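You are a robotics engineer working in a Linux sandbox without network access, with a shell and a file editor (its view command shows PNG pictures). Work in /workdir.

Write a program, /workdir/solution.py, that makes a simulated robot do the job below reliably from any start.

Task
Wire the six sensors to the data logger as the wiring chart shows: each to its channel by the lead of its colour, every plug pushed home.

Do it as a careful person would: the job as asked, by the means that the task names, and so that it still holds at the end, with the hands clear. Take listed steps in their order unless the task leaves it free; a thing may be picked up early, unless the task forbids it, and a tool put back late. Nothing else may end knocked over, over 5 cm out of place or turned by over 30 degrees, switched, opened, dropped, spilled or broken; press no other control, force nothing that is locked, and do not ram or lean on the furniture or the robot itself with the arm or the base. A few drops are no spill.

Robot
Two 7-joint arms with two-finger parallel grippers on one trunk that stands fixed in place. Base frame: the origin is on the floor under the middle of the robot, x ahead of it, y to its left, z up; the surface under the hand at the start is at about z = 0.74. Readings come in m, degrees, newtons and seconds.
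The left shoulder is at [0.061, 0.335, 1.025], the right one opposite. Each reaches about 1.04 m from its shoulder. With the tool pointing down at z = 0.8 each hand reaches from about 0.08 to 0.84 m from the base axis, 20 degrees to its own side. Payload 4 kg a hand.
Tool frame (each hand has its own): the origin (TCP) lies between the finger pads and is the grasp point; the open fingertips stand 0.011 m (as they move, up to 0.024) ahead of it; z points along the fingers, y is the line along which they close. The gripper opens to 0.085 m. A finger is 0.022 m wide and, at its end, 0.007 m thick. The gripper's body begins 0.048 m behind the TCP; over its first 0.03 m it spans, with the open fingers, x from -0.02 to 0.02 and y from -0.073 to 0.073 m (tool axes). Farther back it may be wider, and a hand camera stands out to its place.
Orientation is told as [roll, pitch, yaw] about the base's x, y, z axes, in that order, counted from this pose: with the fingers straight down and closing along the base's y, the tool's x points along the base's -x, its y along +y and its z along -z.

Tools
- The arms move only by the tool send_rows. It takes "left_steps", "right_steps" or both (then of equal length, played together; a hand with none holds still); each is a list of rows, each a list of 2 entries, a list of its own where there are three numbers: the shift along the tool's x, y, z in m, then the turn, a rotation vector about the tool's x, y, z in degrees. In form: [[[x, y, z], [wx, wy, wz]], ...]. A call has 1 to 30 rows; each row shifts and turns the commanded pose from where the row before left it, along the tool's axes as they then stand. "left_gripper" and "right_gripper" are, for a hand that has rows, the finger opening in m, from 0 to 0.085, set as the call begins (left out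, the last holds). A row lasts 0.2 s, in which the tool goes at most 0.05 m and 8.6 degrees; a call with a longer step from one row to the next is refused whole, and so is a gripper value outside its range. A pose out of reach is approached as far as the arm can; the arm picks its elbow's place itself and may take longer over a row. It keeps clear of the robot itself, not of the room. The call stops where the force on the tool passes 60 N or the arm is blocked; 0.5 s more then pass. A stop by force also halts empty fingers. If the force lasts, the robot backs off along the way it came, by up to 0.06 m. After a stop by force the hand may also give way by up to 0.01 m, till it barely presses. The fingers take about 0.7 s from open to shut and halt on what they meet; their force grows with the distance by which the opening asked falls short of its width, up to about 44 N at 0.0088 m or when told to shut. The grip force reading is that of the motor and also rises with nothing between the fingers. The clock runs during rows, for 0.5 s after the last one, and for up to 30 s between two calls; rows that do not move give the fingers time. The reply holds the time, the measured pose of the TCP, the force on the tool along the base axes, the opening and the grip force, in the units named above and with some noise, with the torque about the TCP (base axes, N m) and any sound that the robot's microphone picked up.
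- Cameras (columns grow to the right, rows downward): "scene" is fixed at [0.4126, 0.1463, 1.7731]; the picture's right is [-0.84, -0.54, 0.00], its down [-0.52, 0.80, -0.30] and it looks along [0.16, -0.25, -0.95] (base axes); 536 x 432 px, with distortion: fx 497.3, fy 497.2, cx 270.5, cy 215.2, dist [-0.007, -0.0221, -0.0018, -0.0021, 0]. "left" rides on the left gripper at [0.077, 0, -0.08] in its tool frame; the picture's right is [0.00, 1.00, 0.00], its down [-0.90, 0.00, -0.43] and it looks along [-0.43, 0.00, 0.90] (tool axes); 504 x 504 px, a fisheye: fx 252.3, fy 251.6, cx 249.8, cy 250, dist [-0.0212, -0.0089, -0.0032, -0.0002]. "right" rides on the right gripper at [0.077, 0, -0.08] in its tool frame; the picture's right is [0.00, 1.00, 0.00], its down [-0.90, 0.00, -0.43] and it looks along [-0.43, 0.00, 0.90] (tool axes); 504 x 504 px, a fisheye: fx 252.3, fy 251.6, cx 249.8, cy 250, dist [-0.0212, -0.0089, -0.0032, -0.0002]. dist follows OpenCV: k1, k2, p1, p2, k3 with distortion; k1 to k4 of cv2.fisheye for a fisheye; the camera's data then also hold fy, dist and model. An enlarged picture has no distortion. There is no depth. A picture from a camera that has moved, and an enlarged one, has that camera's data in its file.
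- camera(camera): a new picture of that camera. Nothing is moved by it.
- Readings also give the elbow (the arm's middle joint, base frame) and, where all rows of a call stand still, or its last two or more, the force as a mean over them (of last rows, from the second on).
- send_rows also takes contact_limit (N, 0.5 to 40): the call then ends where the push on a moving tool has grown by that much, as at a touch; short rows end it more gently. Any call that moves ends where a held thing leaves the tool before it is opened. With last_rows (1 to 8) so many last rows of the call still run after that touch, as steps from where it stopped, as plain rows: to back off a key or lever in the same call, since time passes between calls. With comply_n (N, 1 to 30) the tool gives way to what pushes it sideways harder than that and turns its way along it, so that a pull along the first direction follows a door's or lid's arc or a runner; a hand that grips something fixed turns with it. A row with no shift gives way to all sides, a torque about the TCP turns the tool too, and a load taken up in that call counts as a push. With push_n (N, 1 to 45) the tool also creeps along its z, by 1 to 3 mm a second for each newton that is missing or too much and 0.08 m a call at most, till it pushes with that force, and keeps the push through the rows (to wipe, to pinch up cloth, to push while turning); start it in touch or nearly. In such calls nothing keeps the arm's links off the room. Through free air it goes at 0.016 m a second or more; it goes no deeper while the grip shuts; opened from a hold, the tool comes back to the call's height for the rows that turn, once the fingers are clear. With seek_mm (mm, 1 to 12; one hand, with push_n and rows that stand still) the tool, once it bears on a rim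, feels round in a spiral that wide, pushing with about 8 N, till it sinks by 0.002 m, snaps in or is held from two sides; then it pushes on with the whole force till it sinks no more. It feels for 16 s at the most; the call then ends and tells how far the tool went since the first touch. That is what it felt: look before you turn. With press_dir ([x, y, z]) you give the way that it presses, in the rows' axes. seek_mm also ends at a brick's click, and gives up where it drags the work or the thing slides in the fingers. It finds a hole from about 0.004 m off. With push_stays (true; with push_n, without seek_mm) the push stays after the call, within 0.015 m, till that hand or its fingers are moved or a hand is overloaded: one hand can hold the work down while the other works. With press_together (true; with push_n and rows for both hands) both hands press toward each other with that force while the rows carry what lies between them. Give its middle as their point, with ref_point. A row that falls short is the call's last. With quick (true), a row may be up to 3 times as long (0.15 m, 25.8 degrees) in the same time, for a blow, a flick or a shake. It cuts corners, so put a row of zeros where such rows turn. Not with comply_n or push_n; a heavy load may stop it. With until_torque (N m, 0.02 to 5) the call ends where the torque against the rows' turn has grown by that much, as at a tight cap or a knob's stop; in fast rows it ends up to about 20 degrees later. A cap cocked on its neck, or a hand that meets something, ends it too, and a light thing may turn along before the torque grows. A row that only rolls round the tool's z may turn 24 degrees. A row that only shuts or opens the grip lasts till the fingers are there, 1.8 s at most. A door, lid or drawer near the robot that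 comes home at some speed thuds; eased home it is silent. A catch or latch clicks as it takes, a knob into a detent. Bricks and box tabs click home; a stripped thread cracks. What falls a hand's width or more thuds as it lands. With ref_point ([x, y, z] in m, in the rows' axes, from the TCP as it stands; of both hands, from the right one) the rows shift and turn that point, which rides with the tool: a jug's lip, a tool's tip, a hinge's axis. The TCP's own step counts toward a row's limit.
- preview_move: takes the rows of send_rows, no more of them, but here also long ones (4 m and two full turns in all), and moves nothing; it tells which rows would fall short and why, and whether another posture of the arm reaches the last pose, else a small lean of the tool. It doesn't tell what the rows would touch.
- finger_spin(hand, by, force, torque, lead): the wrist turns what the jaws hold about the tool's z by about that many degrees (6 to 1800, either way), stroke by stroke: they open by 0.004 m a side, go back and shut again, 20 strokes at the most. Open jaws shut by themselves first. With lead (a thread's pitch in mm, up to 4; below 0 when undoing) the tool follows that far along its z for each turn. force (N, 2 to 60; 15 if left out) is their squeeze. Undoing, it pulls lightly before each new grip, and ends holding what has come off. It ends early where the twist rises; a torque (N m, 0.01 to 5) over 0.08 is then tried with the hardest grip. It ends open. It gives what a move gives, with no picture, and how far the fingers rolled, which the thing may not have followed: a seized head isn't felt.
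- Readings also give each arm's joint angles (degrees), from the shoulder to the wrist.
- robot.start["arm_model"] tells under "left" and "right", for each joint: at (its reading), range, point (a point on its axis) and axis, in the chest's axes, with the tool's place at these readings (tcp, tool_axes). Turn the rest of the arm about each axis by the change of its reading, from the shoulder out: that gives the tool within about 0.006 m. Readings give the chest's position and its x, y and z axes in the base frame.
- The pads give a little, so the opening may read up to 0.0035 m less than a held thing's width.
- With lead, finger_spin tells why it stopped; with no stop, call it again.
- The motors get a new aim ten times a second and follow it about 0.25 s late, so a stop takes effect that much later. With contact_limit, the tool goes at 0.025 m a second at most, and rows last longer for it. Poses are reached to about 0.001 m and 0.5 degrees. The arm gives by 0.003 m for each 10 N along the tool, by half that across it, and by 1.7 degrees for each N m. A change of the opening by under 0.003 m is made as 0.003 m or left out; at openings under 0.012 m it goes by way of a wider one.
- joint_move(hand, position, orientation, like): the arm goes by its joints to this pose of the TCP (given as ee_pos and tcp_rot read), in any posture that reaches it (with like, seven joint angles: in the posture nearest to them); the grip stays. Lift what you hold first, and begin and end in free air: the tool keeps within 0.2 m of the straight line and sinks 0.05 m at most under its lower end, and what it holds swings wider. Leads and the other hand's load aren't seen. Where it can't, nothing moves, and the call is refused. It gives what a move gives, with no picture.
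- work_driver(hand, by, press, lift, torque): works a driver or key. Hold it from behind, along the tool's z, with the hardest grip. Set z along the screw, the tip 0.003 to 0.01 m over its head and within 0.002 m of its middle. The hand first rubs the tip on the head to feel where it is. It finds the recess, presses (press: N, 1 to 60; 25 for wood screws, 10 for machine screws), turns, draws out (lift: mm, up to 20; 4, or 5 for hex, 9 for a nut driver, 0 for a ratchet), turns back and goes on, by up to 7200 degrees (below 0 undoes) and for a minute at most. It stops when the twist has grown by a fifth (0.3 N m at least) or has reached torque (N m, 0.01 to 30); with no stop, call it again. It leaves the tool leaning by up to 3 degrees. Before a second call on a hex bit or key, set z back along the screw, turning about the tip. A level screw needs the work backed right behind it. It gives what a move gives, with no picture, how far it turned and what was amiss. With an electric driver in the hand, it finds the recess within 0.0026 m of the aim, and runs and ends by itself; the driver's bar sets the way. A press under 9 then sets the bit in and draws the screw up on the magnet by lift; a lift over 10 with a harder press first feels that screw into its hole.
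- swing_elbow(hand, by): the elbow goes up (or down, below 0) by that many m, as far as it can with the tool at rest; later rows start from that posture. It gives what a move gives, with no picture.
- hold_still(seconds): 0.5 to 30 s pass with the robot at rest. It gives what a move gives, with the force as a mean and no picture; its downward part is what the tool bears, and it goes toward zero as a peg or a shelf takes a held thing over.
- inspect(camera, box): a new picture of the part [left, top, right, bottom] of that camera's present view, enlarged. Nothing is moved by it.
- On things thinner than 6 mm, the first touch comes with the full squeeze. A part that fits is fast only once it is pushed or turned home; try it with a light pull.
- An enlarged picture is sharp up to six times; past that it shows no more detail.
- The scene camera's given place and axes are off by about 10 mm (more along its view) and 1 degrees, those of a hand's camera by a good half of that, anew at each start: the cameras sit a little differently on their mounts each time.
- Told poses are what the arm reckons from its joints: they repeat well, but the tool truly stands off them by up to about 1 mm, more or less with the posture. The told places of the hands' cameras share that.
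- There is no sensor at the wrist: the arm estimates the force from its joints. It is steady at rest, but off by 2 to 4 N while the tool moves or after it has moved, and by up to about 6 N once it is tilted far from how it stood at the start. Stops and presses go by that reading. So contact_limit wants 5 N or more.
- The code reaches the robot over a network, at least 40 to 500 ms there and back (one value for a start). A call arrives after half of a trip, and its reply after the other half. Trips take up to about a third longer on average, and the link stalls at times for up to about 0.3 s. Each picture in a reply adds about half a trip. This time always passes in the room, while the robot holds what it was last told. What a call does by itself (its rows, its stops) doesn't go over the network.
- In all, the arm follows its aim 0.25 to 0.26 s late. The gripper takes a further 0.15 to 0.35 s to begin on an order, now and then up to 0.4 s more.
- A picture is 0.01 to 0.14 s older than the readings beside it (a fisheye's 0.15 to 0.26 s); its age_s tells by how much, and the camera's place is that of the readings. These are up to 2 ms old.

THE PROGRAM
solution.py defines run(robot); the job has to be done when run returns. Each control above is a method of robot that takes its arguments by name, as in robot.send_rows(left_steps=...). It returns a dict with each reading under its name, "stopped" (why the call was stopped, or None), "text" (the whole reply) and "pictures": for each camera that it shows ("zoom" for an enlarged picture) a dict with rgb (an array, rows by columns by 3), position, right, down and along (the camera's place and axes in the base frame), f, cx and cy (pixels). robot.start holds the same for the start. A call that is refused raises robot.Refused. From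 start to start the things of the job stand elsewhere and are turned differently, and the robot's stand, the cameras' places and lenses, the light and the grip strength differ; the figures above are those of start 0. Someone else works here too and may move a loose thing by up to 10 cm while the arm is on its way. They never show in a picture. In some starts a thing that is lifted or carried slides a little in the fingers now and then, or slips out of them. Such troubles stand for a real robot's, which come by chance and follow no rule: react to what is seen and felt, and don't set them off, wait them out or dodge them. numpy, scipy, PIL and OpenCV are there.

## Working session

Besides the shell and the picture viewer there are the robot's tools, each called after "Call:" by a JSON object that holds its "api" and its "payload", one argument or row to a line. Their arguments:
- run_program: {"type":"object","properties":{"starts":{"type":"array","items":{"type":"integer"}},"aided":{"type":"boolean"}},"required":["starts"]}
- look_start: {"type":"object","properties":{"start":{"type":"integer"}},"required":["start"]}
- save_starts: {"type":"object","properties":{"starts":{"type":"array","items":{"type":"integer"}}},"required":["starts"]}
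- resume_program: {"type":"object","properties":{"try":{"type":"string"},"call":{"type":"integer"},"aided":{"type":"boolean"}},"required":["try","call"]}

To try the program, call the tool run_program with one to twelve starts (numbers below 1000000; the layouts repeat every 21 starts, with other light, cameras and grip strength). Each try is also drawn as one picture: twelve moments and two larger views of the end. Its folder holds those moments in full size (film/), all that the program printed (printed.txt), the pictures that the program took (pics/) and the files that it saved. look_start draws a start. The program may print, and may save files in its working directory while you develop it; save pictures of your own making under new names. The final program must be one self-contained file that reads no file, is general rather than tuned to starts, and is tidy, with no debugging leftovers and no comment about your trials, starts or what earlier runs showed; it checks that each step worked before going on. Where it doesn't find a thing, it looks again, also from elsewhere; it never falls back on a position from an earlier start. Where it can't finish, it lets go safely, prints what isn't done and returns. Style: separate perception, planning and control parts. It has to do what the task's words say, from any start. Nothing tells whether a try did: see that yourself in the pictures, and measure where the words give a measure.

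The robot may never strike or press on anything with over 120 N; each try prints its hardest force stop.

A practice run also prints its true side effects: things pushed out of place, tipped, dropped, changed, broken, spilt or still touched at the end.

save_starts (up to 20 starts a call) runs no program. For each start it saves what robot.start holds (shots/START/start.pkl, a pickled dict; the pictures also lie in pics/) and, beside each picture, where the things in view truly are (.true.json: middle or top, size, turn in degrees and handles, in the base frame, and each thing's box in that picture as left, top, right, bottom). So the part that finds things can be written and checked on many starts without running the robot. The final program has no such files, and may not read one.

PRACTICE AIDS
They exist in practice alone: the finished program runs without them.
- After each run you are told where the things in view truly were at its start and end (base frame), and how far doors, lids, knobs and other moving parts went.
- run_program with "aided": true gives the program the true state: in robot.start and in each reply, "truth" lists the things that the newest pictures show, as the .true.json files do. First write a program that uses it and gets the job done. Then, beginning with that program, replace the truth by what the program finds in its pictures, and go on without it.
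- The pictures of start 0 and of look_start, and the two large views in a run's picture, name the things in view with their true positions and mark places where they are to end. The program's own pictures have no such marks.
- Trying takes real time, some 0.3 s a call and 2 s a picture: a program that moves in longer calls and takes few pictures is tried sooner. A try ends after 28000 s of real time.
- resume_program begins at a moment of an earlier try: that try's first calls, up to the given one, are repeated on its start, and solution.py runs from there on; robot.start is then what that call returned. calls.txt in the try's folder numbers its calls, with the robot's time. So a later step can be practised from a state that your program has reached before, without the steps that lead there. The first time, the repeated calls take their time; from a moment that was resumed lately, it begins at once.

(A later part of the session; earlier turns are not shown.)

```bash
cd /workdir && cat parts/40_planning.py
```

```text
# =============================================================================
# Planning: poses and paths
# =============================================================================

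PLUG_PITCH = -12.0
CABLE_PITCH = -4.0
PLUG_OPENING = 0.021
CABLE_OPENING = 0.014
TRAVEL_HEIGHT = 0.10
TRAVEL_LANE = 0.11
STANDOFF = 0.031
MOST_PUSH = 0.022

# A lead that hangs from the hand: how far behind and below the grasp its other end is, the height at which it is
# clear of the other leads, and how far the hand travels to lay it down again.
DROOP = 0.05
HANGING_LENGTH = 0.485
FREE_HEIGHT = 0.57
TRACK_LENGTH = 0.42


class Reach:
    """What the arms can reach, judged by where their wrists have to be."""

    def __init__(self, start):
        self.shoulder = {}
        for hand in HANDS:
            model = start["arm_model"][hand]
            shoulder, elbow, wrist = np.array(model["point"])[[1, 3, 5]]
            self.shoulder[hand] = start["chest position"] + shoulder @ np.array(start["chest axes"])
        self.upper_arm, self.forearm, self.tool = np.linalg.norm([elbow - shoulder, wrist - elbow, model["tcp"] - wrist], axis=1)

    def to_wrist(self, hand, pose):
        return pose.to_base([0.0, 0.0, -self.tool]) - self.shoulder[hand]

    def stretches(self, hand, poses):
        """How far the arm has to stretch for each pose: 1 is a straight arm."""
        return np.linalg.norm([self.to_wrist(hand, pose) for pose in poses], axis=1) / (self.upper_arm + self.forearm)

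    def allows(self, hand, poses):
        stretches = self.stretches(hand, poses)
        return 0.35 < stretches.min() and stretches.max() < 0.98

    def hands_for(self, poses):
        """The hands that reach all of the poses, the more comfortable one first."""
        return sorted((hand for hand in HANDS if self.allows(hand, poses)), key=lambda hand: self.stretches(hand, poses).max())

    def wrist_bend(self, hand, pose):
        """The angle between the forearm and the tool, with the elbow up and the tool pitched in the arm's plane."""
        way = self.to_wrist(hand, pose)
        span = np.linalg.norm(way)
        at_wrist = np.arccos(np.clip((span ** 2 + self.forearm ** 2 - self.upper_arm ** 2) / (2 * span * self.forearm), -1.0, 1.0))
        return 90.0 + np.degrees(np.arcsin(way[2] / span) - at_wrist) + pose.pitch


def viewing_pose(target, distance, yaw, pitch):
    """The pose whose camera looks straight at a point."""
    return Pose.placing(CAMERA_MOUNT + distance * CAMERA_AXES[:, 2], target, yaw, pitch)


def aside_pose(hand, busy_poses):
    """Where an idle hand waits, well away from the other one's poses."""
    side = SIDE[hand]
    y = side * max(0.25, 0.38 + max(side * pose.position[1] for pose in busy_poses))
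    return Pose([0.42, y, 1.1], side * 15.0)


def grasp_pose(row, point, yaw, pitch):
    """The pose with the fingertips on the table, on both sides of a point."""
    tilt = np.radians(pitch)
    height = row.table_z + FINGERTIP * np.cos(tilt) + FINGER_HALF_WIDTH * abs(np.sin(tilt))
    return Pose.placing(np.array([0.0, 0.0, (height - point[2]) / np.cos(tilt)]), point, yaw, pitch)


def usual_hold(row):
    """How a plug sits in the fingers when it is taken by its middle."""
    point = row.point(0.0, 0.0, PLUG_RADIUS)
    return Hold(grasp_pose(row, point, 0.0, PLUG_PITCH).to_tool(point), PLUG_PITCH)


def seat_pose(row, socket, hold, depth=0.0):
    """The pose that puts a held plug in line with a socket, so much deeper than home."""
    return Pose.placing(hold.centre, row.seat(socket, depth), row.heading, min(hold.pitch, -9.0))


def is_firm(hold):
    """Whether a plug sits well enough between the pads to be pushed in."""
    return -0.014 < hold.centre[0] < 0.006 and hold.centre[2] < FINGERTIP and -28.0 < hold.pitch < -4.0


def raised(row, pose):
    return pose.at_height(max(pose.position[2], row.table_z + TRAVEL_HEIGHT))


def in_lane(row, pose):
    """A pose moved into the lane that runs along the row, above the plugs that are in."""
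    return raised(row, pose).shifted(row.inward * (row.out(pose.position) - TRAVEL_LANE))


def route(row, start, goal):
    """Waypoints that keep off the table and the sockets: up, out, across, in and down."""
    first, last = (in_lane(row, pose) if row.out(pose.position) < TRAVEL_LANE else raised(row, pose) for pose in (start, goal))
    return [raised(row, start), first, last, raised(row, goal), goal]


def hanging_pose(row, reach, hand, point, height):
    """The pose, at a height, from which a held lead hangs down to a point. The hand tilts no more than the arm needs."""
    yaw = row.heading + np.clip(wrap(heading_of(point - reach.shoulder[hand]) - row.heading), -45.0, 45.0)
    for pitch in np.arange(PLUG_PITCH, -65.0, -4.0):
        pose = Pose(point + DROOP * direction(yaw), yaw, pitch).at_height(row.table_z + height)
        if reach.stretches(hand, [pose])[0] < 0.94 and reach.wrist_bend(hand, pose) < 92.0:
            break
    return pose


def lifting_route(row, reach, hand, start, track):
    """Waypoints that lift a lead by one plug until it hangs free of the others, and then lay it along a track."""
    under = row.point(np.clip(row.out(start.position) + DROOP, TRAVEL_LANE + DROOP, 0.2), row.left(start.position))
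    tip, bend, end = track
    stops = [(under, 0.35), (under, FREE_HEIGHT), ((under + tip) / 2, FREE_HEIGHT), (tip, FREE_HEIGHT),
             (tip, HANGING_LENGTH), (bend, (HANGING_LENGTH + TRAVEL_HEIGHT) / 2)]
    return [raised(row, start), *(hanging_pose(row, reach, hand, point, height) for point, height in stops),
            in_lane(row, Pose(end, row.heading, PLUG_PITCH))]


def hand_outline():
    """Points on the lower outline of the hand with its fingers a little open, in the tool frame."""
    def ring(front, back, half_width, z):
        corners = np.array([[front, -half_width, z], [front, half_width, z], [back, half_width, z], [back, -half_width, z]])
        return np.linspace(corners, np.roll(corners, 1, axis=0), 12).reshape(-1, 3)

    levels = [ring(-0.011, 0.011, 0.018, FINGERTIP), ring(-0.012, 0.012, 0.02, -0.015),
              ring(-0.018, 0.018, 0.042, -0.03), ring(-0.018, 0.018, 0.066, -0.075)]
    fingers = [np.linspace(low, high, 6).reshape(-1, 3) for low, high in zip(levels, levels[1:])]
    return np.vstack(fingers + [ring(-0.056, 0.03, 0.035, -0.082), ring(0.07, 0.10, 0.025, -0.08),
                                ring(-0.056, 0.085, 0.045, -0.125)])


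def clear_of_row(row, points):
    """Whether points stand clear above the logger, the sensors and the plugs that are in."""
    out, left, height = row.out(points), row.left(points), points[:, 2] - row.table_z
    blocks = [(0.0, np.inf, 0.0, 0.10)]
    for socket in row.sockets:
        middle = row.left(socket.position)
        if socket.kind == "sensor":
            blocks += [(middle, 0.012, BRACKET_DEPTH, 0.006), (middle, 0.03, -0.014, 0.15), (middle, 0.012, -0.021, 0.185)]
        if socket.filled:
            blocks.append((middle, PLUG_RADIUS, COLLAR_FRONT - PLUG_TAIL, SOCKET_HEIGHT + PLUG_RADIUS))
    margin = 0.004
    return not any(((np.abs(left - middle) < half_width + margin) & (out < front + margin) & (height < top + margin)).any()
                   for middle, half_width, front, top in blocks)


HAND_OUTLINE = hand_outline()


def hand_is_clear(row, pose):
    return clear_of_row(row, pose.to_base(HAND_OUTLINE))


def poses_to_look_down(row, reach, hand, point):
    """Poses that put a hand's camera straight above a point, the best first."""
    for height, turn in itertools.product((0.23, 0.29), (0.0, 45.0, -45.0, 90.0, -90.0)):
        pose = Pose.placing(CAMERA_MOUNT, point + height * UP, row.heading + SIDE[hand] * turn)
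        if reach.allows(hand, [pose]) and hand_is_clear(row, pose.shifted(-0.015 * UP)):
            yield pose


# =============================================================================
# Planning: which plug next
# =============================================================================
# A wired lead hangs in an arc before its sockets. A loose lead that got under such an arc would snag on it,
# so plugs that lie in an arc's way are first laid out of it, and the leads are ordered to need little of that.

COVERED_WITHIN = 0.025
LAID_CLEAR_BY = 0.055


@dataclass
class Errand:
    """A loose plug that is to go into a socket, or else out of the way of the leads of some colours."""
    plug: Plug
    other_end: np.ndarray
    socket: Socket = None
    tracks: list = None
    gives_way_to: tuple = ()


def outside_arc(row, colour, points):
    """How far points lie outside the arc that a lead will hang in once it is wired (below 0: inside)."""
    a, b = (row.seat(socket, PLUG_TAIL) for socket in row.of_colour(colour)[::-1])
    t = np.linspace(0.0, 1.0, 80)[:, None]
    arcs = [a + (b - a) * t * t * (3 - 2 * t) - row.inward * depth * 4 * t * (1 - t) for depth in np.arange(0.04, 0.24, 0.01)]
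    arc = min(arcs, key=lambda arc: abs(level_distance(arc[1:], arc[:-1]).sum() + 0.02 - CABLE_LENGTH))
    inside = row.out(points) < np.interp(row.left(points), row.left(arc), row.out(arc), left=0.0, right=0.0)
    return level_distance(points[..., None, :], arc).min(axis=-1) * np.where(inside, -1.0, 1.0)


def other_end_of(row, lead, plug):
    """Where a lead's cable ends, on the far side from one of its plugs."""
    ends = [other.position + PLUG_TAIL * direction(other.heading) for other in lead.plugs if other is not plug]
    return (ends + [row.seat(socket, PLUG_TAIL) for socket in row.of_colour(lead.colour) if socket.filled])[0]


def best_orders(row, leads):
    """For each lead, the least troublesome order that begins with it: (trouble, order, plugs that it would cover)."""
    covered, trouble = {}, {}
    for first, later in itertools.permutations(leads, 2):
        too_late = len(first.plugs) == 1 and first.colour in later.under
        covered[first, later] = {plug for plug in later.plugs
                                 if outside_arc(row, first.colour, plug.position) < COVERED_WITHIN and not too_late}
        trouble[first, later] = 1.5 * (later.colour in first.under) + 4.0 * (len(later.plugs) < len(first.plugs))

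    def total(order):
        pairs = list(itertools.combinations(order, 2))
        return len(set().union(*(covered[pair] for pair in pairs))) + sum(trouble[pair] for pair in pairs)

    for first in leads:
        order = min((order for order in itertools.permutations(leads) if order[0] is first), key=total)
        yield total(order), order, set().union(*(covered[first, later] for later in order[1:]))


def wiring_errands(row, reach, table, lead):
    """Each way to put one of a lead's plugs in, with a cost for a poor track or for handing the lead over."""
    for socket in [socket for socket in row.of_colour(lead.colour) if not socket.filled]:
        tracks = free_tracks(row, table, socket) if len(lead.plugs) == 2 else [(0.0, None)]
        for plug in lead.plugs:
            errand = Errand(plug, other_end_of(row, lead, plug), socket, tracks)
            pose = grasp_pose(row, plug.position, plug.heading, PLUG_PITCH)
            costs = [cost for cost, _, _ in wiring_routes(row, reach, errand, pose)]
            yield min(costs + [tracks[0][0] + 0.7]), errand


def possible_errands(row, reach, table, leads):
    """Everything that could be done next, each with a cost."""
    blocked = {plug: not any(grasp.on_plug for grasp in free_grasps(row, table, plug)) for lead in leads for plug in lead.plugs}
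    for trouble, order, in_the_way in best_orders(row, leads):
        for place, lead in enumerate(order):
            earlier = tuple(other.colour for other in order[:place])
            for plug in [plug for plug in lead.plugs if plug in in_the_way]:
                yield (trouble + 0.1 * blocked[plug] + 0.2 * len(lead.under),
                       Errand(plug, other_end_of(row, lead, plug), gives_way_to=earlier))
        for cost, errand in wiring_errands(row, reach, table, order[0]):
            yield trouble + 3.0 * len(in_the_way) + cost + 0.8 * blocked[errand.plug], errand


def choose_errand(row, reach, table, leads, tried):
    """The best errand. One that was tried before costs more, above all if the plug still lies where it did."""
    def penalty(errand):
        return sum(2.0 if level_distance(errand.plug.position, old.plug.position) < 0.015 else 0.05 for old in tried
                   if old.plug.colour == errand.plug.colour and old.socket is errand.socket)

    return min(possible_errands(row, reach, table, leads), key=lambda option: option[0] + penalty(option[1]))[1]


# =============================================================================
# Planning: how to take a plug, and where to lay it
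# =============================================================================

@dataclass
class Grasp:
    """Where to close the fingers on a lead: on a plug's body, or else on the cable behind it."""
    point: np.ndarray
    pose: Pose
    drawn_back: Pose
    behind: float
    backwards: bool

    @property
    def on_plug(self):
        return self.behind < -SHOULDER

    @property
    def opening(self):
        return PLUG_OPENING if self.on_plug else CABLE_OPENING


@dataclass
class Move:
    """A grasp by a hand, and the waypoints that follow: on the way to the socket, or else those of a landing."""
    hand: str
    grasp: Grasp
    waypoints: list
    cost: float
    wires: bool


def fingers_have_room(table, colour, grasp):
    """Whether nothing but the lead itself lies under or between the fingers."""
    half_width = grasp.opening / 2 + FINGER_THICKNESS + 0.002
    along, across = np.arange(-0.017, 0.0131, 0.001), np.arange(-half_width, half_width + 0.0001, 0.001)
    own, others = (table.patch(layer, grasp.point, grasp.pose.yaw, along, across) > 0.5
                   for layer in (table.shares[colour], table.others[colour]))
    beside = np.abs(across) > (PLUG_RADIUS if grasp.on_plug else RELIEF_RADII[1]) + 0.0025
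    short_of_collar = (along < grasp.behind + 0.006)[:, None]
    return ((own & beside) | (others & (beside | short_of_collar))).sum() < 12


def grasps_along(row, table, plug):
    """The places where the hand can get at a plug or its cable, the best first.

    A plug that points away from the row may be beyond the wrist's turn, and can also be taken backwards.
    """
    places = []
    if plug.score > 0.6:
        places += [(plug.position - behind * direction(plug.heading), plug.heading, behind, PLUG_PITCH) for behind in (0.002, 0.008)]
    cable = table.cable_of(plug, 0.1)
    for i in range(1, len(cable) - 2):
        if table.at(table.shares[plug.colour], cable[i - 1:i + 2]).min() > 0.4:
            places.append((cable[i], heading_of(cable[max(0, i - 2)] - cable[i + 2]), i * TRACE_STEP - PLUG_TAIL, CABLE_PITCH))
    for point, heading, behind, pitch in places:
        for backwards in (False, True) if abs(wrap(heading - row.heading)) > 100.0 else (False,):
            pose = grasp_pose(row, point, wrap(heading + 180.0 * backwards), pitch)
            drawn_back = pose.shifted(0.008 * UP - (behind + PIN_TIP) * direction(heading))
            if not hand_is_clear(row, drawn_back):
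                drawn_back = pose.shifted(0.008 * UP - PIN_TIP * row.inward)
            if hand_is_clear(row, pose):
                yield Grasp(point, pose, drawn_back, behind, backwards)


def free_grasps(row, table, plug):
    return (grasp for grasp in grasps_along(row, table, plug) if fingers_have_room(table, plug.colour, grasp))


def room_from(table, taken):
    """How far each place on the table is from the places that are taken, and from the table's edges."""
    return ndimage.distance_transform_edt(table.seen & ~taken) * table.step


def crowding(table, room, centres, headings, wanted):
    """A cost for plugs that would lie at places with too little room for the fingers, or with less than is wanted."""
    lengthwise = centres[:, None] + direction(headings)[:, None] * np.arange(-0.025, 0.026, 0.01)[:, None]
    least = table.at(room, lengthwise).min(axis=1)
    return 12.0 * np.maximum(0.028 - least, 0.0) + 3.0 * np.maximum(wanted - least, 0.0)


def free_tracks(row, table, socket):
    """Tracks to lay a hanging lead along on its way to a socket, as (cost, points), the best first.

    A track begins on free table, toward the lead's other socket, and bends outward as far as its length asks.
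    """
    side = np.sign(sum(row.left(other.position) - row.left(socket.position) for other in row.of_colour(socket.colour)))
    end = row.point(TRAVEL_LANE + DROOP, row.left(socket.position))
    tips = grid(row.point(0.0, row.left(socket.position)), -row.inward, np.arange(0.12, row.table_depth - 0.05, 0.02),
                side * row.leftward, np.arange(0.2, TRACK_LENGTH, 0.02)).reshape(-1, 3)
    bulges = np.sqrt(np.maximum(TRACK_LENGTH ** 2 - level_distance(tips, end) ** 2, 0.0)) / 2
    bends = (tips + end) / 2 + side * np.cross(UP, unit(tips - end)) * bulges[:, None]
    headings = np.array([heading_of(way) for way in tips - bends])
    room = room_from(table, table.others[socket.colour] > 0.4)
    cost = (2.0 * crowding(table, room, tips - PIN_TIP * direction(headings), headings, 0.06) + 0.5 * bulges
            + 10.0 * np.maximum(row.out(bends) - row.table_depth, 0.0)
            + 0.01 * np.maximum(np.abs(wrap(headings - row.heading)) - 80.0, 0.0))
    return [(cost[i], np.array([tips[i], bends[i], end])) for i in np.argsort(cost)[:40]]


def wiring_routes(row, reach, errand, start):
    """For each hand that can bring a plug from a pose to its socket: (cost, hand, waypoints), the best first."""
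    hold, routes = usual_hold(row), []
    before, deepest = (seat_pose(row, errand.socket, hold, depth) for depth in (-STANDOFF, MOST_PUSH))
    for hand in reach.hands_for([start, raised(row, start), raised(row, before), deepest]):
        for cost, track in errand.tracks:
            waypoints = [start] if track is None else lifting_route(row, reach, hand, start, track)
            if reach.allows(hand, waypoints):
                routes.append((cost, hand, waypoints))
                break
    return sorted(routes, key=lambda option: option[0])


def stays_behind(table, plug):
    """Where something stays on the table when a plug is lifted a little."""
    own = table.shares[plug.colour] > 0.4
    lifted = np.vstack([plug.position + np.outer([0.01, 0.0, -0.01], direction(plug.heading)), table.cable_of(plug, 0.2)])
    own[own] = level_distance(table.points[own][:, None], lifted).min(axis=1) > 0.012
    return own | (table.others[plug.colour] > 0.4)


def landing(row, reach, table, errand, hand, grasp, near):
    """The move that lays the errand's plug on a free spot near a point, as the errand needs. None if there is none."""
    spots = grid(row.point(0.0, 0.0, PLUG_RADIUS), -row.inward, np.arange(0.09, row.table_depth - 0.075, 0.01),
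                 row.leftward, np.arange(-0.5, 0.501, 0.01)).reshape(-1, 3)
    cost = level_distance(spots, near) + 6.0 * np.maximum(level_distance(spots, errand.other_end) - 0.33, 0.0)
    if errand.socket is not None:
        cost += 0.3 * np.abs(row.left(spots) - row.left(errand.socket.position))
    else:
        sides = np.sign(row.left(np.vstack([near, spots])) - row.left(errand.other_end))
        cost += 0.25 * (sides[1:] != sides[0])
    for colour in errand.gives_way_to:
        cost += 5.0 * np.maximum(LAID_CLEAR_BY - outside_arc(row, colour, spots), 0.0)
    spots, cost, turns = np.repeat(spots, 3, axis=0), np.repeat(cost, 3), np.tile([0.0, -25.0, 25.0], len(spots))
    headings = row.heading + turns + (np.copysign(85.0, wrap(errand.plug.heading - row.heading)) if grasp.backwards
                                      else np.clip(140.0 * (row.left(spots) - row.left(errand.other_end)), -45.0, 45.0))
    cost += crowding(table, room_from(table, stays_behind(table, errand.plug)), spots, headings, 0.04) + 0.001 * np.abs(turns)
    for i in np.argsort(cost):
        ahead = direction(headings[i])
        pose = grasp_pose(row, spots[i] - grasp.behind * ahead, wrap(headings[i] + 180.0 * grasp.backwards), grasp.pose.pitch)
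        # A plug is laid with a forward stroke, which straightens its cable; a cable the other way, for its plug.
        stroke = min(0.08, row.table_depth - 0.03 - row.out(spots[i])) if grasp.on_plug else -0.03
        waypoints = [pose.shifted(0.025 * UP - stroke * ahead), pose.shifted(0.001 * UP)]
        lying = grasp_pose(row, spots[i], headings[i], PLUG_PITCH)
        if (reach.allows(hand, [raised(row, waypoints[0]), *waypoints])
                and (errand.socket is None or wiring_routes(row, reach, errand, lying))):
            return Move(hand, grasp, waypoints, cost[i], wires=False)
    return None


def possible_moves(row, reach, table, errand, grasps):
    """Ways to get on with an errand, the best first."""
    for grasp in grasps:
        hands = reach.hands_for([grasp.pose, grasp.drawn_back, raised(row, grasp.pose)])
        if errand.socket is not None and grasp.on_plug and not grasp.backwards:
            yield from (Move(hand, grasp, waypoints, cost, wires=True)
                        for cost, hand, waypoints in wiring_routes(row, reach, errand, grasp.drawn_back) if hand in hands)
        landings = (landing(row, reach, table, errand, hand, grasp, errand.plug.position) for hand in hands)
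        yield from sorted(filter(None, landings), key=lambda move: move.cost)
```

Call:
{"api": "run_program", "payload": {
  "starts": [36,22,21,27]
}}

```text
start 36: the program ran to its end; ended at 1416 s after 538 calls; force stops 0; side effects: none; picture: runs/022_start36/film.png
truly, at the start (base frame, m): red lead middle [0.473, -0.057, 0.743]; red plug middle [0.603, -0.054, 0.747], turned -102.0 degrees; red plug middle [0.591, -0.113, 0.747], turned -102.0 degrees; green lead middle [0.501, 0.116, 0.744]; green plug middle [0.613, 0.19, 0.747], turned -66.0 degrees; green plug middle [0.624, 0.135, 0.747], turned -65.0 degrees; yellow lead middle [0.441, -0.248, 0.743]; yellow plug middle [0.567, -0.279, 0.747], turned -117.0 degrees; yellow plug middle [0.54, -0.332, 0.747], turned -117.0 degrees; blue lead middle [0.475, -0.405, 0.743]; blue plug middle [0.603, -0.429, 0.747], turned -114.0 degrees; blue plug middle [0.578, -0.484, 0.747], turned -114.0 degrees; white lead middle [0.505, 0.052, 0.744]; white plug middle [0.631, 0.084, 0.747], turned -85.0 degrees; white plug middle [0.633, 0.027, 0.747], turned -90.0 degrees; orange lead middle [0.456, -0.145, 0.743]
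truly, at the end (base frame, m): red lead middle [0.595, 0.09, 0.77]; red plug middle [0.687, 0.25, 0.786], turned -89.0 degrees; red plug middle [0.686, -0.069, 0.785], turned -91.0 degrees; green lead middle [0.619, 0.005, 0.784]; green plug middle [0.687, 0.16, 0.785], turned 91.0 degrees; green plug middle [0.688, -0.15, 0.785], turned 91.0 degrees; yellow lead middle [0.566, 0.025, 0.766]; yellow plug middle [0.687, -0.03, 0.785], turned -90.0 degrees; yellow plug middle [0.687, 0.07, 0.785], turned 89.0 degrees; blue lead middle [0.575, -0.219, 0.764]; blue plug middle [0.688, -0.11, 0.785], turned -90.0 degrees; blue plug middle [0.688, -0.33, 0.786], turned -91.0 degrees; white lead middle [0.572, -0.323, 0.76]; white plug middle [0.688, -0.23, 0.785], turned -89.0 degrees; white plug middle [0.688, -0.419, 0.785], turned -91.0 degrees; orange lead middle [0.603, -0.351, 0.773]
All six sensors are wired, with every plug home.

start 22: the program ran to its end; ended at 1170 s after 500 calls; force stops 0; side effects: none; picture: runs/022_start22/film.png
truly, at the start (base frame, m): red lead middle [0.371, -0.01, 0.743]; red plug middle [0.49, 0.041, 0.747], turned -80.0 degrees; red plug middle [0.5, -0.018, 0.747], turned -80.0 degrees; green lead middle [0.295, 0.124, 0.742]; green plug middle [0.418, 0.166, 0.747], turned -79.0 degrees; green plug middle [0.423, 0.108, 0.747], turned -87.0 degrees; yellow lead middle [0.339, -0.24, 0.743]; yellow plug middle [0.466, -0.212, 0.747], turned -91.0 degrees; yellow plug middle [0.465, -0.272, 0.747], turned -91.0 degrees; blue lead middle [0.318, -0.437, 0.743]; blue plug middle [0.429, -0.368, 0.747], turned -71.0 degrees; blue plug middle [0.448, -0.425, 0.747], turned -71.0 degrees; white lead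 middle [0.399, 0.146, 0.743]; white plug middle [0.522, 0.177, 0.747], turned -91.0 degrees; white plug middle [0.53, 0.115, 0.747], turned -91.0 degrees; orange lead middle [0.428, -0.098, 0.743]
truly, at the end (base frame, m): red lead middle [0.505, 0.139, 0.762]; red plug middle [0.588, -0.02, 0.785], turned -91.0 degrees; red plug middle [0.587, 0.3, 0.785], turned 89.0 degrees; green lead middle [0.495, 0.055, 0.764]; green plug middle [0.587, 0.21, 0.786], turned -89.0 degrees; green plug middle [0.587, -0.099, 0.785], turned -91.0 degrees; yellow lead middle [0.465, 0.066, 0.761]; yellow plug middle [0.588, 0.12, 0.785], turned -90.0 degrees; yellow plug middle [0.587, 0.02, 0.785], turned -90.0 degrees; blue lead middle [0.49, -0.18, 0.764]; blue plug middle [0.588, -0.28, 0.786], turned -90.0 degrees; blue plug middle [0.587, -0.06, 0.785], turned -90.0 degrees; white lead middle [0.529, -0.255, 0.768]; white plug middle [0.588, -0.37, 0.785], turned 89.0 degrees; white plug middle [0.588, -0.18, 0.784], turned -91.0 degrees; orange lead middle [0.533, -0.3, 0.808]
All six sensors are wired, with every plug home.

start 21: the program ran to its end; ended at 1452 s after 553 calls; force stops 0; side effects: none; picture: runs/022_start21/film.png
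truly, at the start (base frame, m): red lead middle [0.478, -0.126, 0.744]; red plug middle [0.589, -0.053, 0.747], turned -68.0 degrees; red plug middle [0.605, -0.112, 0.747], turned -73.0 degrees; green lead middle [0.493, 0.236, 0.743]; green plug middle [0.623, 0.239, 0.747], turned -102.0 degrees; green plug middle [0.611, 0.181, 0.747], turned -102.0 degrees; yellow lead middle [0.494, -0.316, 0.743]; yellow plug middle [0.623, -0.295, 0.747], turned -94.0 degrees; yellow plug middle [0.618, -0.356, 0.747], turned -94.0 degrees; blue lead middle [0.487, -0.488, 0.743]; blue plug middle [0.583, -0.401, 0.747], turned -61.0 degrees; blue plug middle [0.612, -0.453, 0.747], turned -61.0 degrees; white lead middle [0.417, 0.069, 0.743]; white plug middle [0.547, 0.07, 0.747], turned -103.0 degrees; white plug middle [0.534, 0.011, 0.747], turned -103.0 degrees; orange lead middle [0.495, -0.19, 0.744]
truly, at the end (base frame, m): red lead middle [0.599, 0.091, 0.764]; red plug middle [0.688, -0.069, 0.785], turned 89.0 degrees; red plug middle [0.688, 0.25, 0.785], turned 91.0 degrees; green lead middle [0.595, 0.005, 0.764]; green plug middle [0.687, 0.16, 0.786], turned -90.0 degrees; green plug middle [0.688, -0.149, 0.785], turned -91.0 degrees; yellow lead middle [0.565, 0.024, 0.768]; yellow plug middle [0.688, -0.03, 0.785], turned -90.0 degrees; yellow plug middle [0.688, 0.07, 0.786], turned 85.0 degrees; blue lead middle [0.575, -0.221, 0.761]; blue plug middle [0.688, -0.11, 0.785], turned -90.0 degrees; blue plug middle [0.688, -0.33, 0.785], turned -90.0 degrees; white lead middle [0.573, -0.33, 0.766]; white plug middle [0.688, -0.42, 0.785], turned 90.0 degrees; white plug middle [0.688, -0.23, 0.785], turned -90.0 degrees; orange lead middle [0.6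, -0.349, 0.761]
All six sensors are wired, with every plug home.

start 27: the program ran to its end; ended at 1235 s after 493 calls; force stops 0; side effects: none; picture: runs/022_start27/film.png
truly, at the start (base frame, m): red lead middle [0.49, 0.005, 0.743]; red plug middle [0.613, 0.047, 0.747], turned -85.0 degrees; red plug middle [0.619, -0.013, 0.747], turned -85.0 degrees; green lead middle [0.488, 0.329, 0.743]; green plug middle [0.617, 0.348, 0.747], turned -95.0 degrees; green plug middle [0.612, 0.289, 0.747], turned -95.0 degrees; yellow lead middle [0.421, -0.129, 0.744]; yellow plug middle [0.544, -0.088, 0.747], turned -84.0 degrees; yellow plug middle [0.55, -0.144, 0.747], turned -90.0 degrees; blue lead middle [0.419, -0.207, 0.743]; blue plug middle [0.548, -0.225, 0.747], turned -105.0 degrees; blue plug middle [0.525, -0.28, 0.747], turned -111.0 degrees; white lead middle [0.469, 0.142, 0.743]; white plug middle [0.577, 0.215, 0.747], turned -69.0 degrees; white plug middle [0.598, 0.159, 0.747], turned -69.0 degrees; orange lead middle [0.526, -0.117, 0.744]
truly, at the end (base frame, m): red lead middle [0.6, 0.189, 0.78]; red plug middle [0.688, 0.03, 0.785], turned -90.0 degrees; red plug middle [0.687, 0.35, 0.786], turned 77.0 degrees; green lead middle [0.593, 0.104, 0.769]; green plug middle [0.687, 0.26, 0.785], turned -89.0 degrees; green plug middle [0.687, -0.049, 0.785], turned -91.0 degrees; yellow lead middle [0.568, 0.139, 0.762]; yellow plug middle [0.687, 0.07, 0.785], turned -90.0 degrees; yellow plug middle [0.687, 0.17, 0.785], turned 89.0 degrees; blue lead middle [0.578, -0.124, 0.761]; blue plug middle [0.687, -0.229, 0.786], turned 91.0 degrees; blue plug middle [0.688, -0.01, 0.785], turned -90.0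 degrees; white lead middle [0.571, -0.224, 0.762]; white plug middle [0.688, -0.13, 0.785], turned -89.0 degrees; white plug middle [0.688, -0.32, 0.785], turned -90.0 degrees; orange lead middle [0.599, -0.249, 0.761]
All six sensors are wired, with every plug home.
```

```bash
cd /workdir && python dev/brief.py 022_start36 022_start22 022_start21 022_start27
```

```text
## 022_start36
1 ............ G(610,190 h24 s.88)>park ryo {W<g} l b2 ok lay(538 228 y15) 
2 ............ G(618,134 h18 s.90)>park ryo {W<g} l b2 ok lay(508 131 y-12) 
3 ............ W(626,30 h-2 s.95)>park ryogb l b2 ok lay(449 -48 y-19) 
4 ............ W(591,77 h3 s.89)>park ryogb l b2 ok lay(468 87 y18) 
5 ............ Y(564,-276 h-27 s.90)>c {R<w} r b2 ok IN 
6 ...Y........ Y(487,290 h73 s.91)>s {R<w} l b2 ok IN 
7 ..YY........ B(600,-428 h-24 s.93)>park owrg {R<w} r b2 ok lay(449 -371 y15) 
8 ..YY........ W(471,84 h13 s.89)>c {R<w} r b2 ok IN 
9 ..YY....W... W(504,-561 h-81 s.93)>s r b2 ok IN 
10 ..YY....W.W. R(588,-112 h-13 s.94)>c r b2 ok IN 
11 ..YYR...W.W. R(525,272 h76 s.85)>s l b2 ok IN 
12 R.YYR...W.W. O(582,-159 h-20 s.89)>s r b2 ok IN 
13 R.YYR...W.WO O(506,-177 h80 s.90)>c r b2 ok IN 
14 R.YYR..OW.WO B(460,-364 h31 s.90)>c r b2 ok IN 
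15 R.YYRB.OW.WO B(502,-435 h-86 s.88)>s r b2 ok IN 
16 R.YYRB.OWBWO G(478,183 h84 s.86)>s l b2 ok IN 
17 RGYYRB.OWBWO G(455,-59 h-58 s.91)>c r b2 ok IN 
18 RGYYRBGOWBWO -1.8 -1.0 -0.6 -0.6 0.4 -0.8 -1.4 -0.6 -1.0 -1.4 -0.8 -0.8 real seconds 2058 
## 022_start22
1 ............ Y(464,-272 h-1 s.89)>park obwrg l b2 ok lay(350 -328 y-17) 
2 ............ Y(464,-214 h0 s.83)>park obwrg l b2 ok lay(349 -212 y16) 
3 ............ W(528,116 h-2 s.90)>c r b2 ok IN 
4 ........W... W(399,-522 h-81 s.94)>s r b2 ok IN 
5 ........W.W. G(489,168 h-29 s.86)>park ro l b2 ok lay(408 188 y12) 
6 ........W.W. R(487,41 h9 s.92)>c l b2 ok IN 
7 ....R...W.W. R(458,327 h62 s.89)>s l b2 ok IN 
8 R...R...W.W. O(551,-69 h-2 s.88)>s r b2 ok IN 
9 R...R...W.WO O(462,-129 h69 s.90)>c r b2 ok IN 
10 R...R..OW.WO G(411,97 h3 s.90)>c r b2 ok IN 
11 R...R.GOW.WO G(418,224 h88 s.87)>s l b2 ok IN 
12 RG..R.GOW.WO Y(355,-325 h-22 s.88)>c l b2 ok IN 
13 RG.YR.GOW.WO Y(463,344 h76 s.91)>s l b2 ok IN 
14 RGYYR.GOW.WO B(446,-427 h18 s.87)>c r b2 ok IN 
15 RGYYRBGOW.WO B(400,-416 h-84 s.91)>s r b2 ok nosnap IN 
16 RGYYRBGOWBWO -0.8 -1.2 -1.0 -0.8 -1.4 -1.4 -0.8 -2.0 -0.6 -1.8 -1.4 -0.4 real seconds 2387 
## 022_start21
1 ............ B(581,-403 h28 s.90)>park or {R<o} r b2 ok lay(509 -400 y9) 
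2 ............ Y(616,-355 h-4 s.91)>park orbw {R<o} r b2 ok lay(449 -368 y-11) 
3 ............ B(608,-456 h24 s.90)>park or {R<o} r b2 ok lay(539 -488 y-11) 
4 ............ Y(609,-296 h-6 s.89)>park orbw {R<o} r b2 ok lay(449 -281 y14) 
5 ............ O(628,-215 h4 s.91)>s {R<o} r b2 ok IN 
6 ...........O O(543,-242 h70 s.89)>c r b2 ok IN 
7 .......O...O G(620,240 h-12 s.89)>park rbwy l b2 ok lay(579 278 y13) 
8 .......O...O G(591,182 h8 s.86)>park rbwy l b2 ok lay(529 211 y-9) 
9 .......O...O R(605,-145 h-8 s.89)>s l b2 ok IN 
10 R......O...O R(446,-34 h-98 s.91)>c {G<r} r b2 ok IN 
11 R...R..O...O B(521,-401 h3 s.91)>c r b2 ok IN 
12 R...RB.O...O B(506,-427 h-91 s.89)>s r b2 ok IN 
13 R...RB.O.B.O W(533,12 h-13 s.91)>c r b2 ok IN 
14 R...RB.OWB.O W(580,-574 h-65 s.90)>s r b2 ok IN 
15 R...RB.OWBWO G(532,214 h-16 s.83)>c r b2 ok IN 
16 R...RBGOWBWO G(485,166 h98 s.84)>s l b2 ok IN 
17 RG..RBGOWBWO Y(454,-278 h14 s.91)>c l b2 ok IN 
18 RG.YRBGOWBWO Y(559,317 h68 s.91)>s l b2 ok IN 
19 RGYYRBGOWBWO -0.6 -1.2 -0.8 -0.8 -0.8 -0.6 -0.6 -0.2 -1.0 -0.6 -0.8 -0.6 real seconds 2022 
## 022_start27
1 ............ W(597,158 h20 s.91)>park yob {O<w} l b2 ok lay(498 9 y-2) 
2 ............ O(646,-92 h0 s.91)>c {R<w O<w Y<o B<y} r b2 ok IN 
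3 .......O.... O(570,-412 h-69 s.90)>s {R<w B<o} r b2 ok IN 
4 .......O...O Y(538,-94 h4 s.89)>c {B<y} l b2 ok IN 
5 ...Y...O...O Y(564,420 h68 s.90)>s {R<w G<y} l b2 ok IN 
6 ..YY...O...O R(615,-14 h4 s.92)>park bwg {R<w} r b2 ok lay(468 -39 y-12) 
7 ..YY...O...O B(524,-276 h-24 s.86)>c {R<w} r b2 ok IN 
8 ..YY.B.O...O B(488,-343 h-87 s.86)>s {R<w} r b2 ok IN 
9 ..YY.B.O.B.O W(572,212 h18 s.93)>c {R<w} r b2 ok IN 
10 ..YY.B.OWB.O W(574,-456 h-70 s.93)>s r b2 ok IN 
11 ..YY.B.OWBWO R(581,38 h-32 s.91)>park g l b2 ok lay(508 18 y8) 
12 ..YY.B.OWBWO G(608,288 h-4 s.86)>c l b2 ok IN 
13 ..YY.BGOWBWO G(493,266 h84 s.80)>s {G<y} l b2 ok IN 
14 .GYY.BGOWBWO R(512,19 h1 s.89)>c l b2 ok IN 
15 .GYYRBGOWBWO R(487,368 h85 s.91)>s l b2 ok IN 
16 RGYYRBGOWBWO -2.0 -1.2 -1.6 0.8 -0.2 -1.2 -1.4 -1.6 -1.4 -1.2 -1.4 -1.8 real seconds 1811 
```

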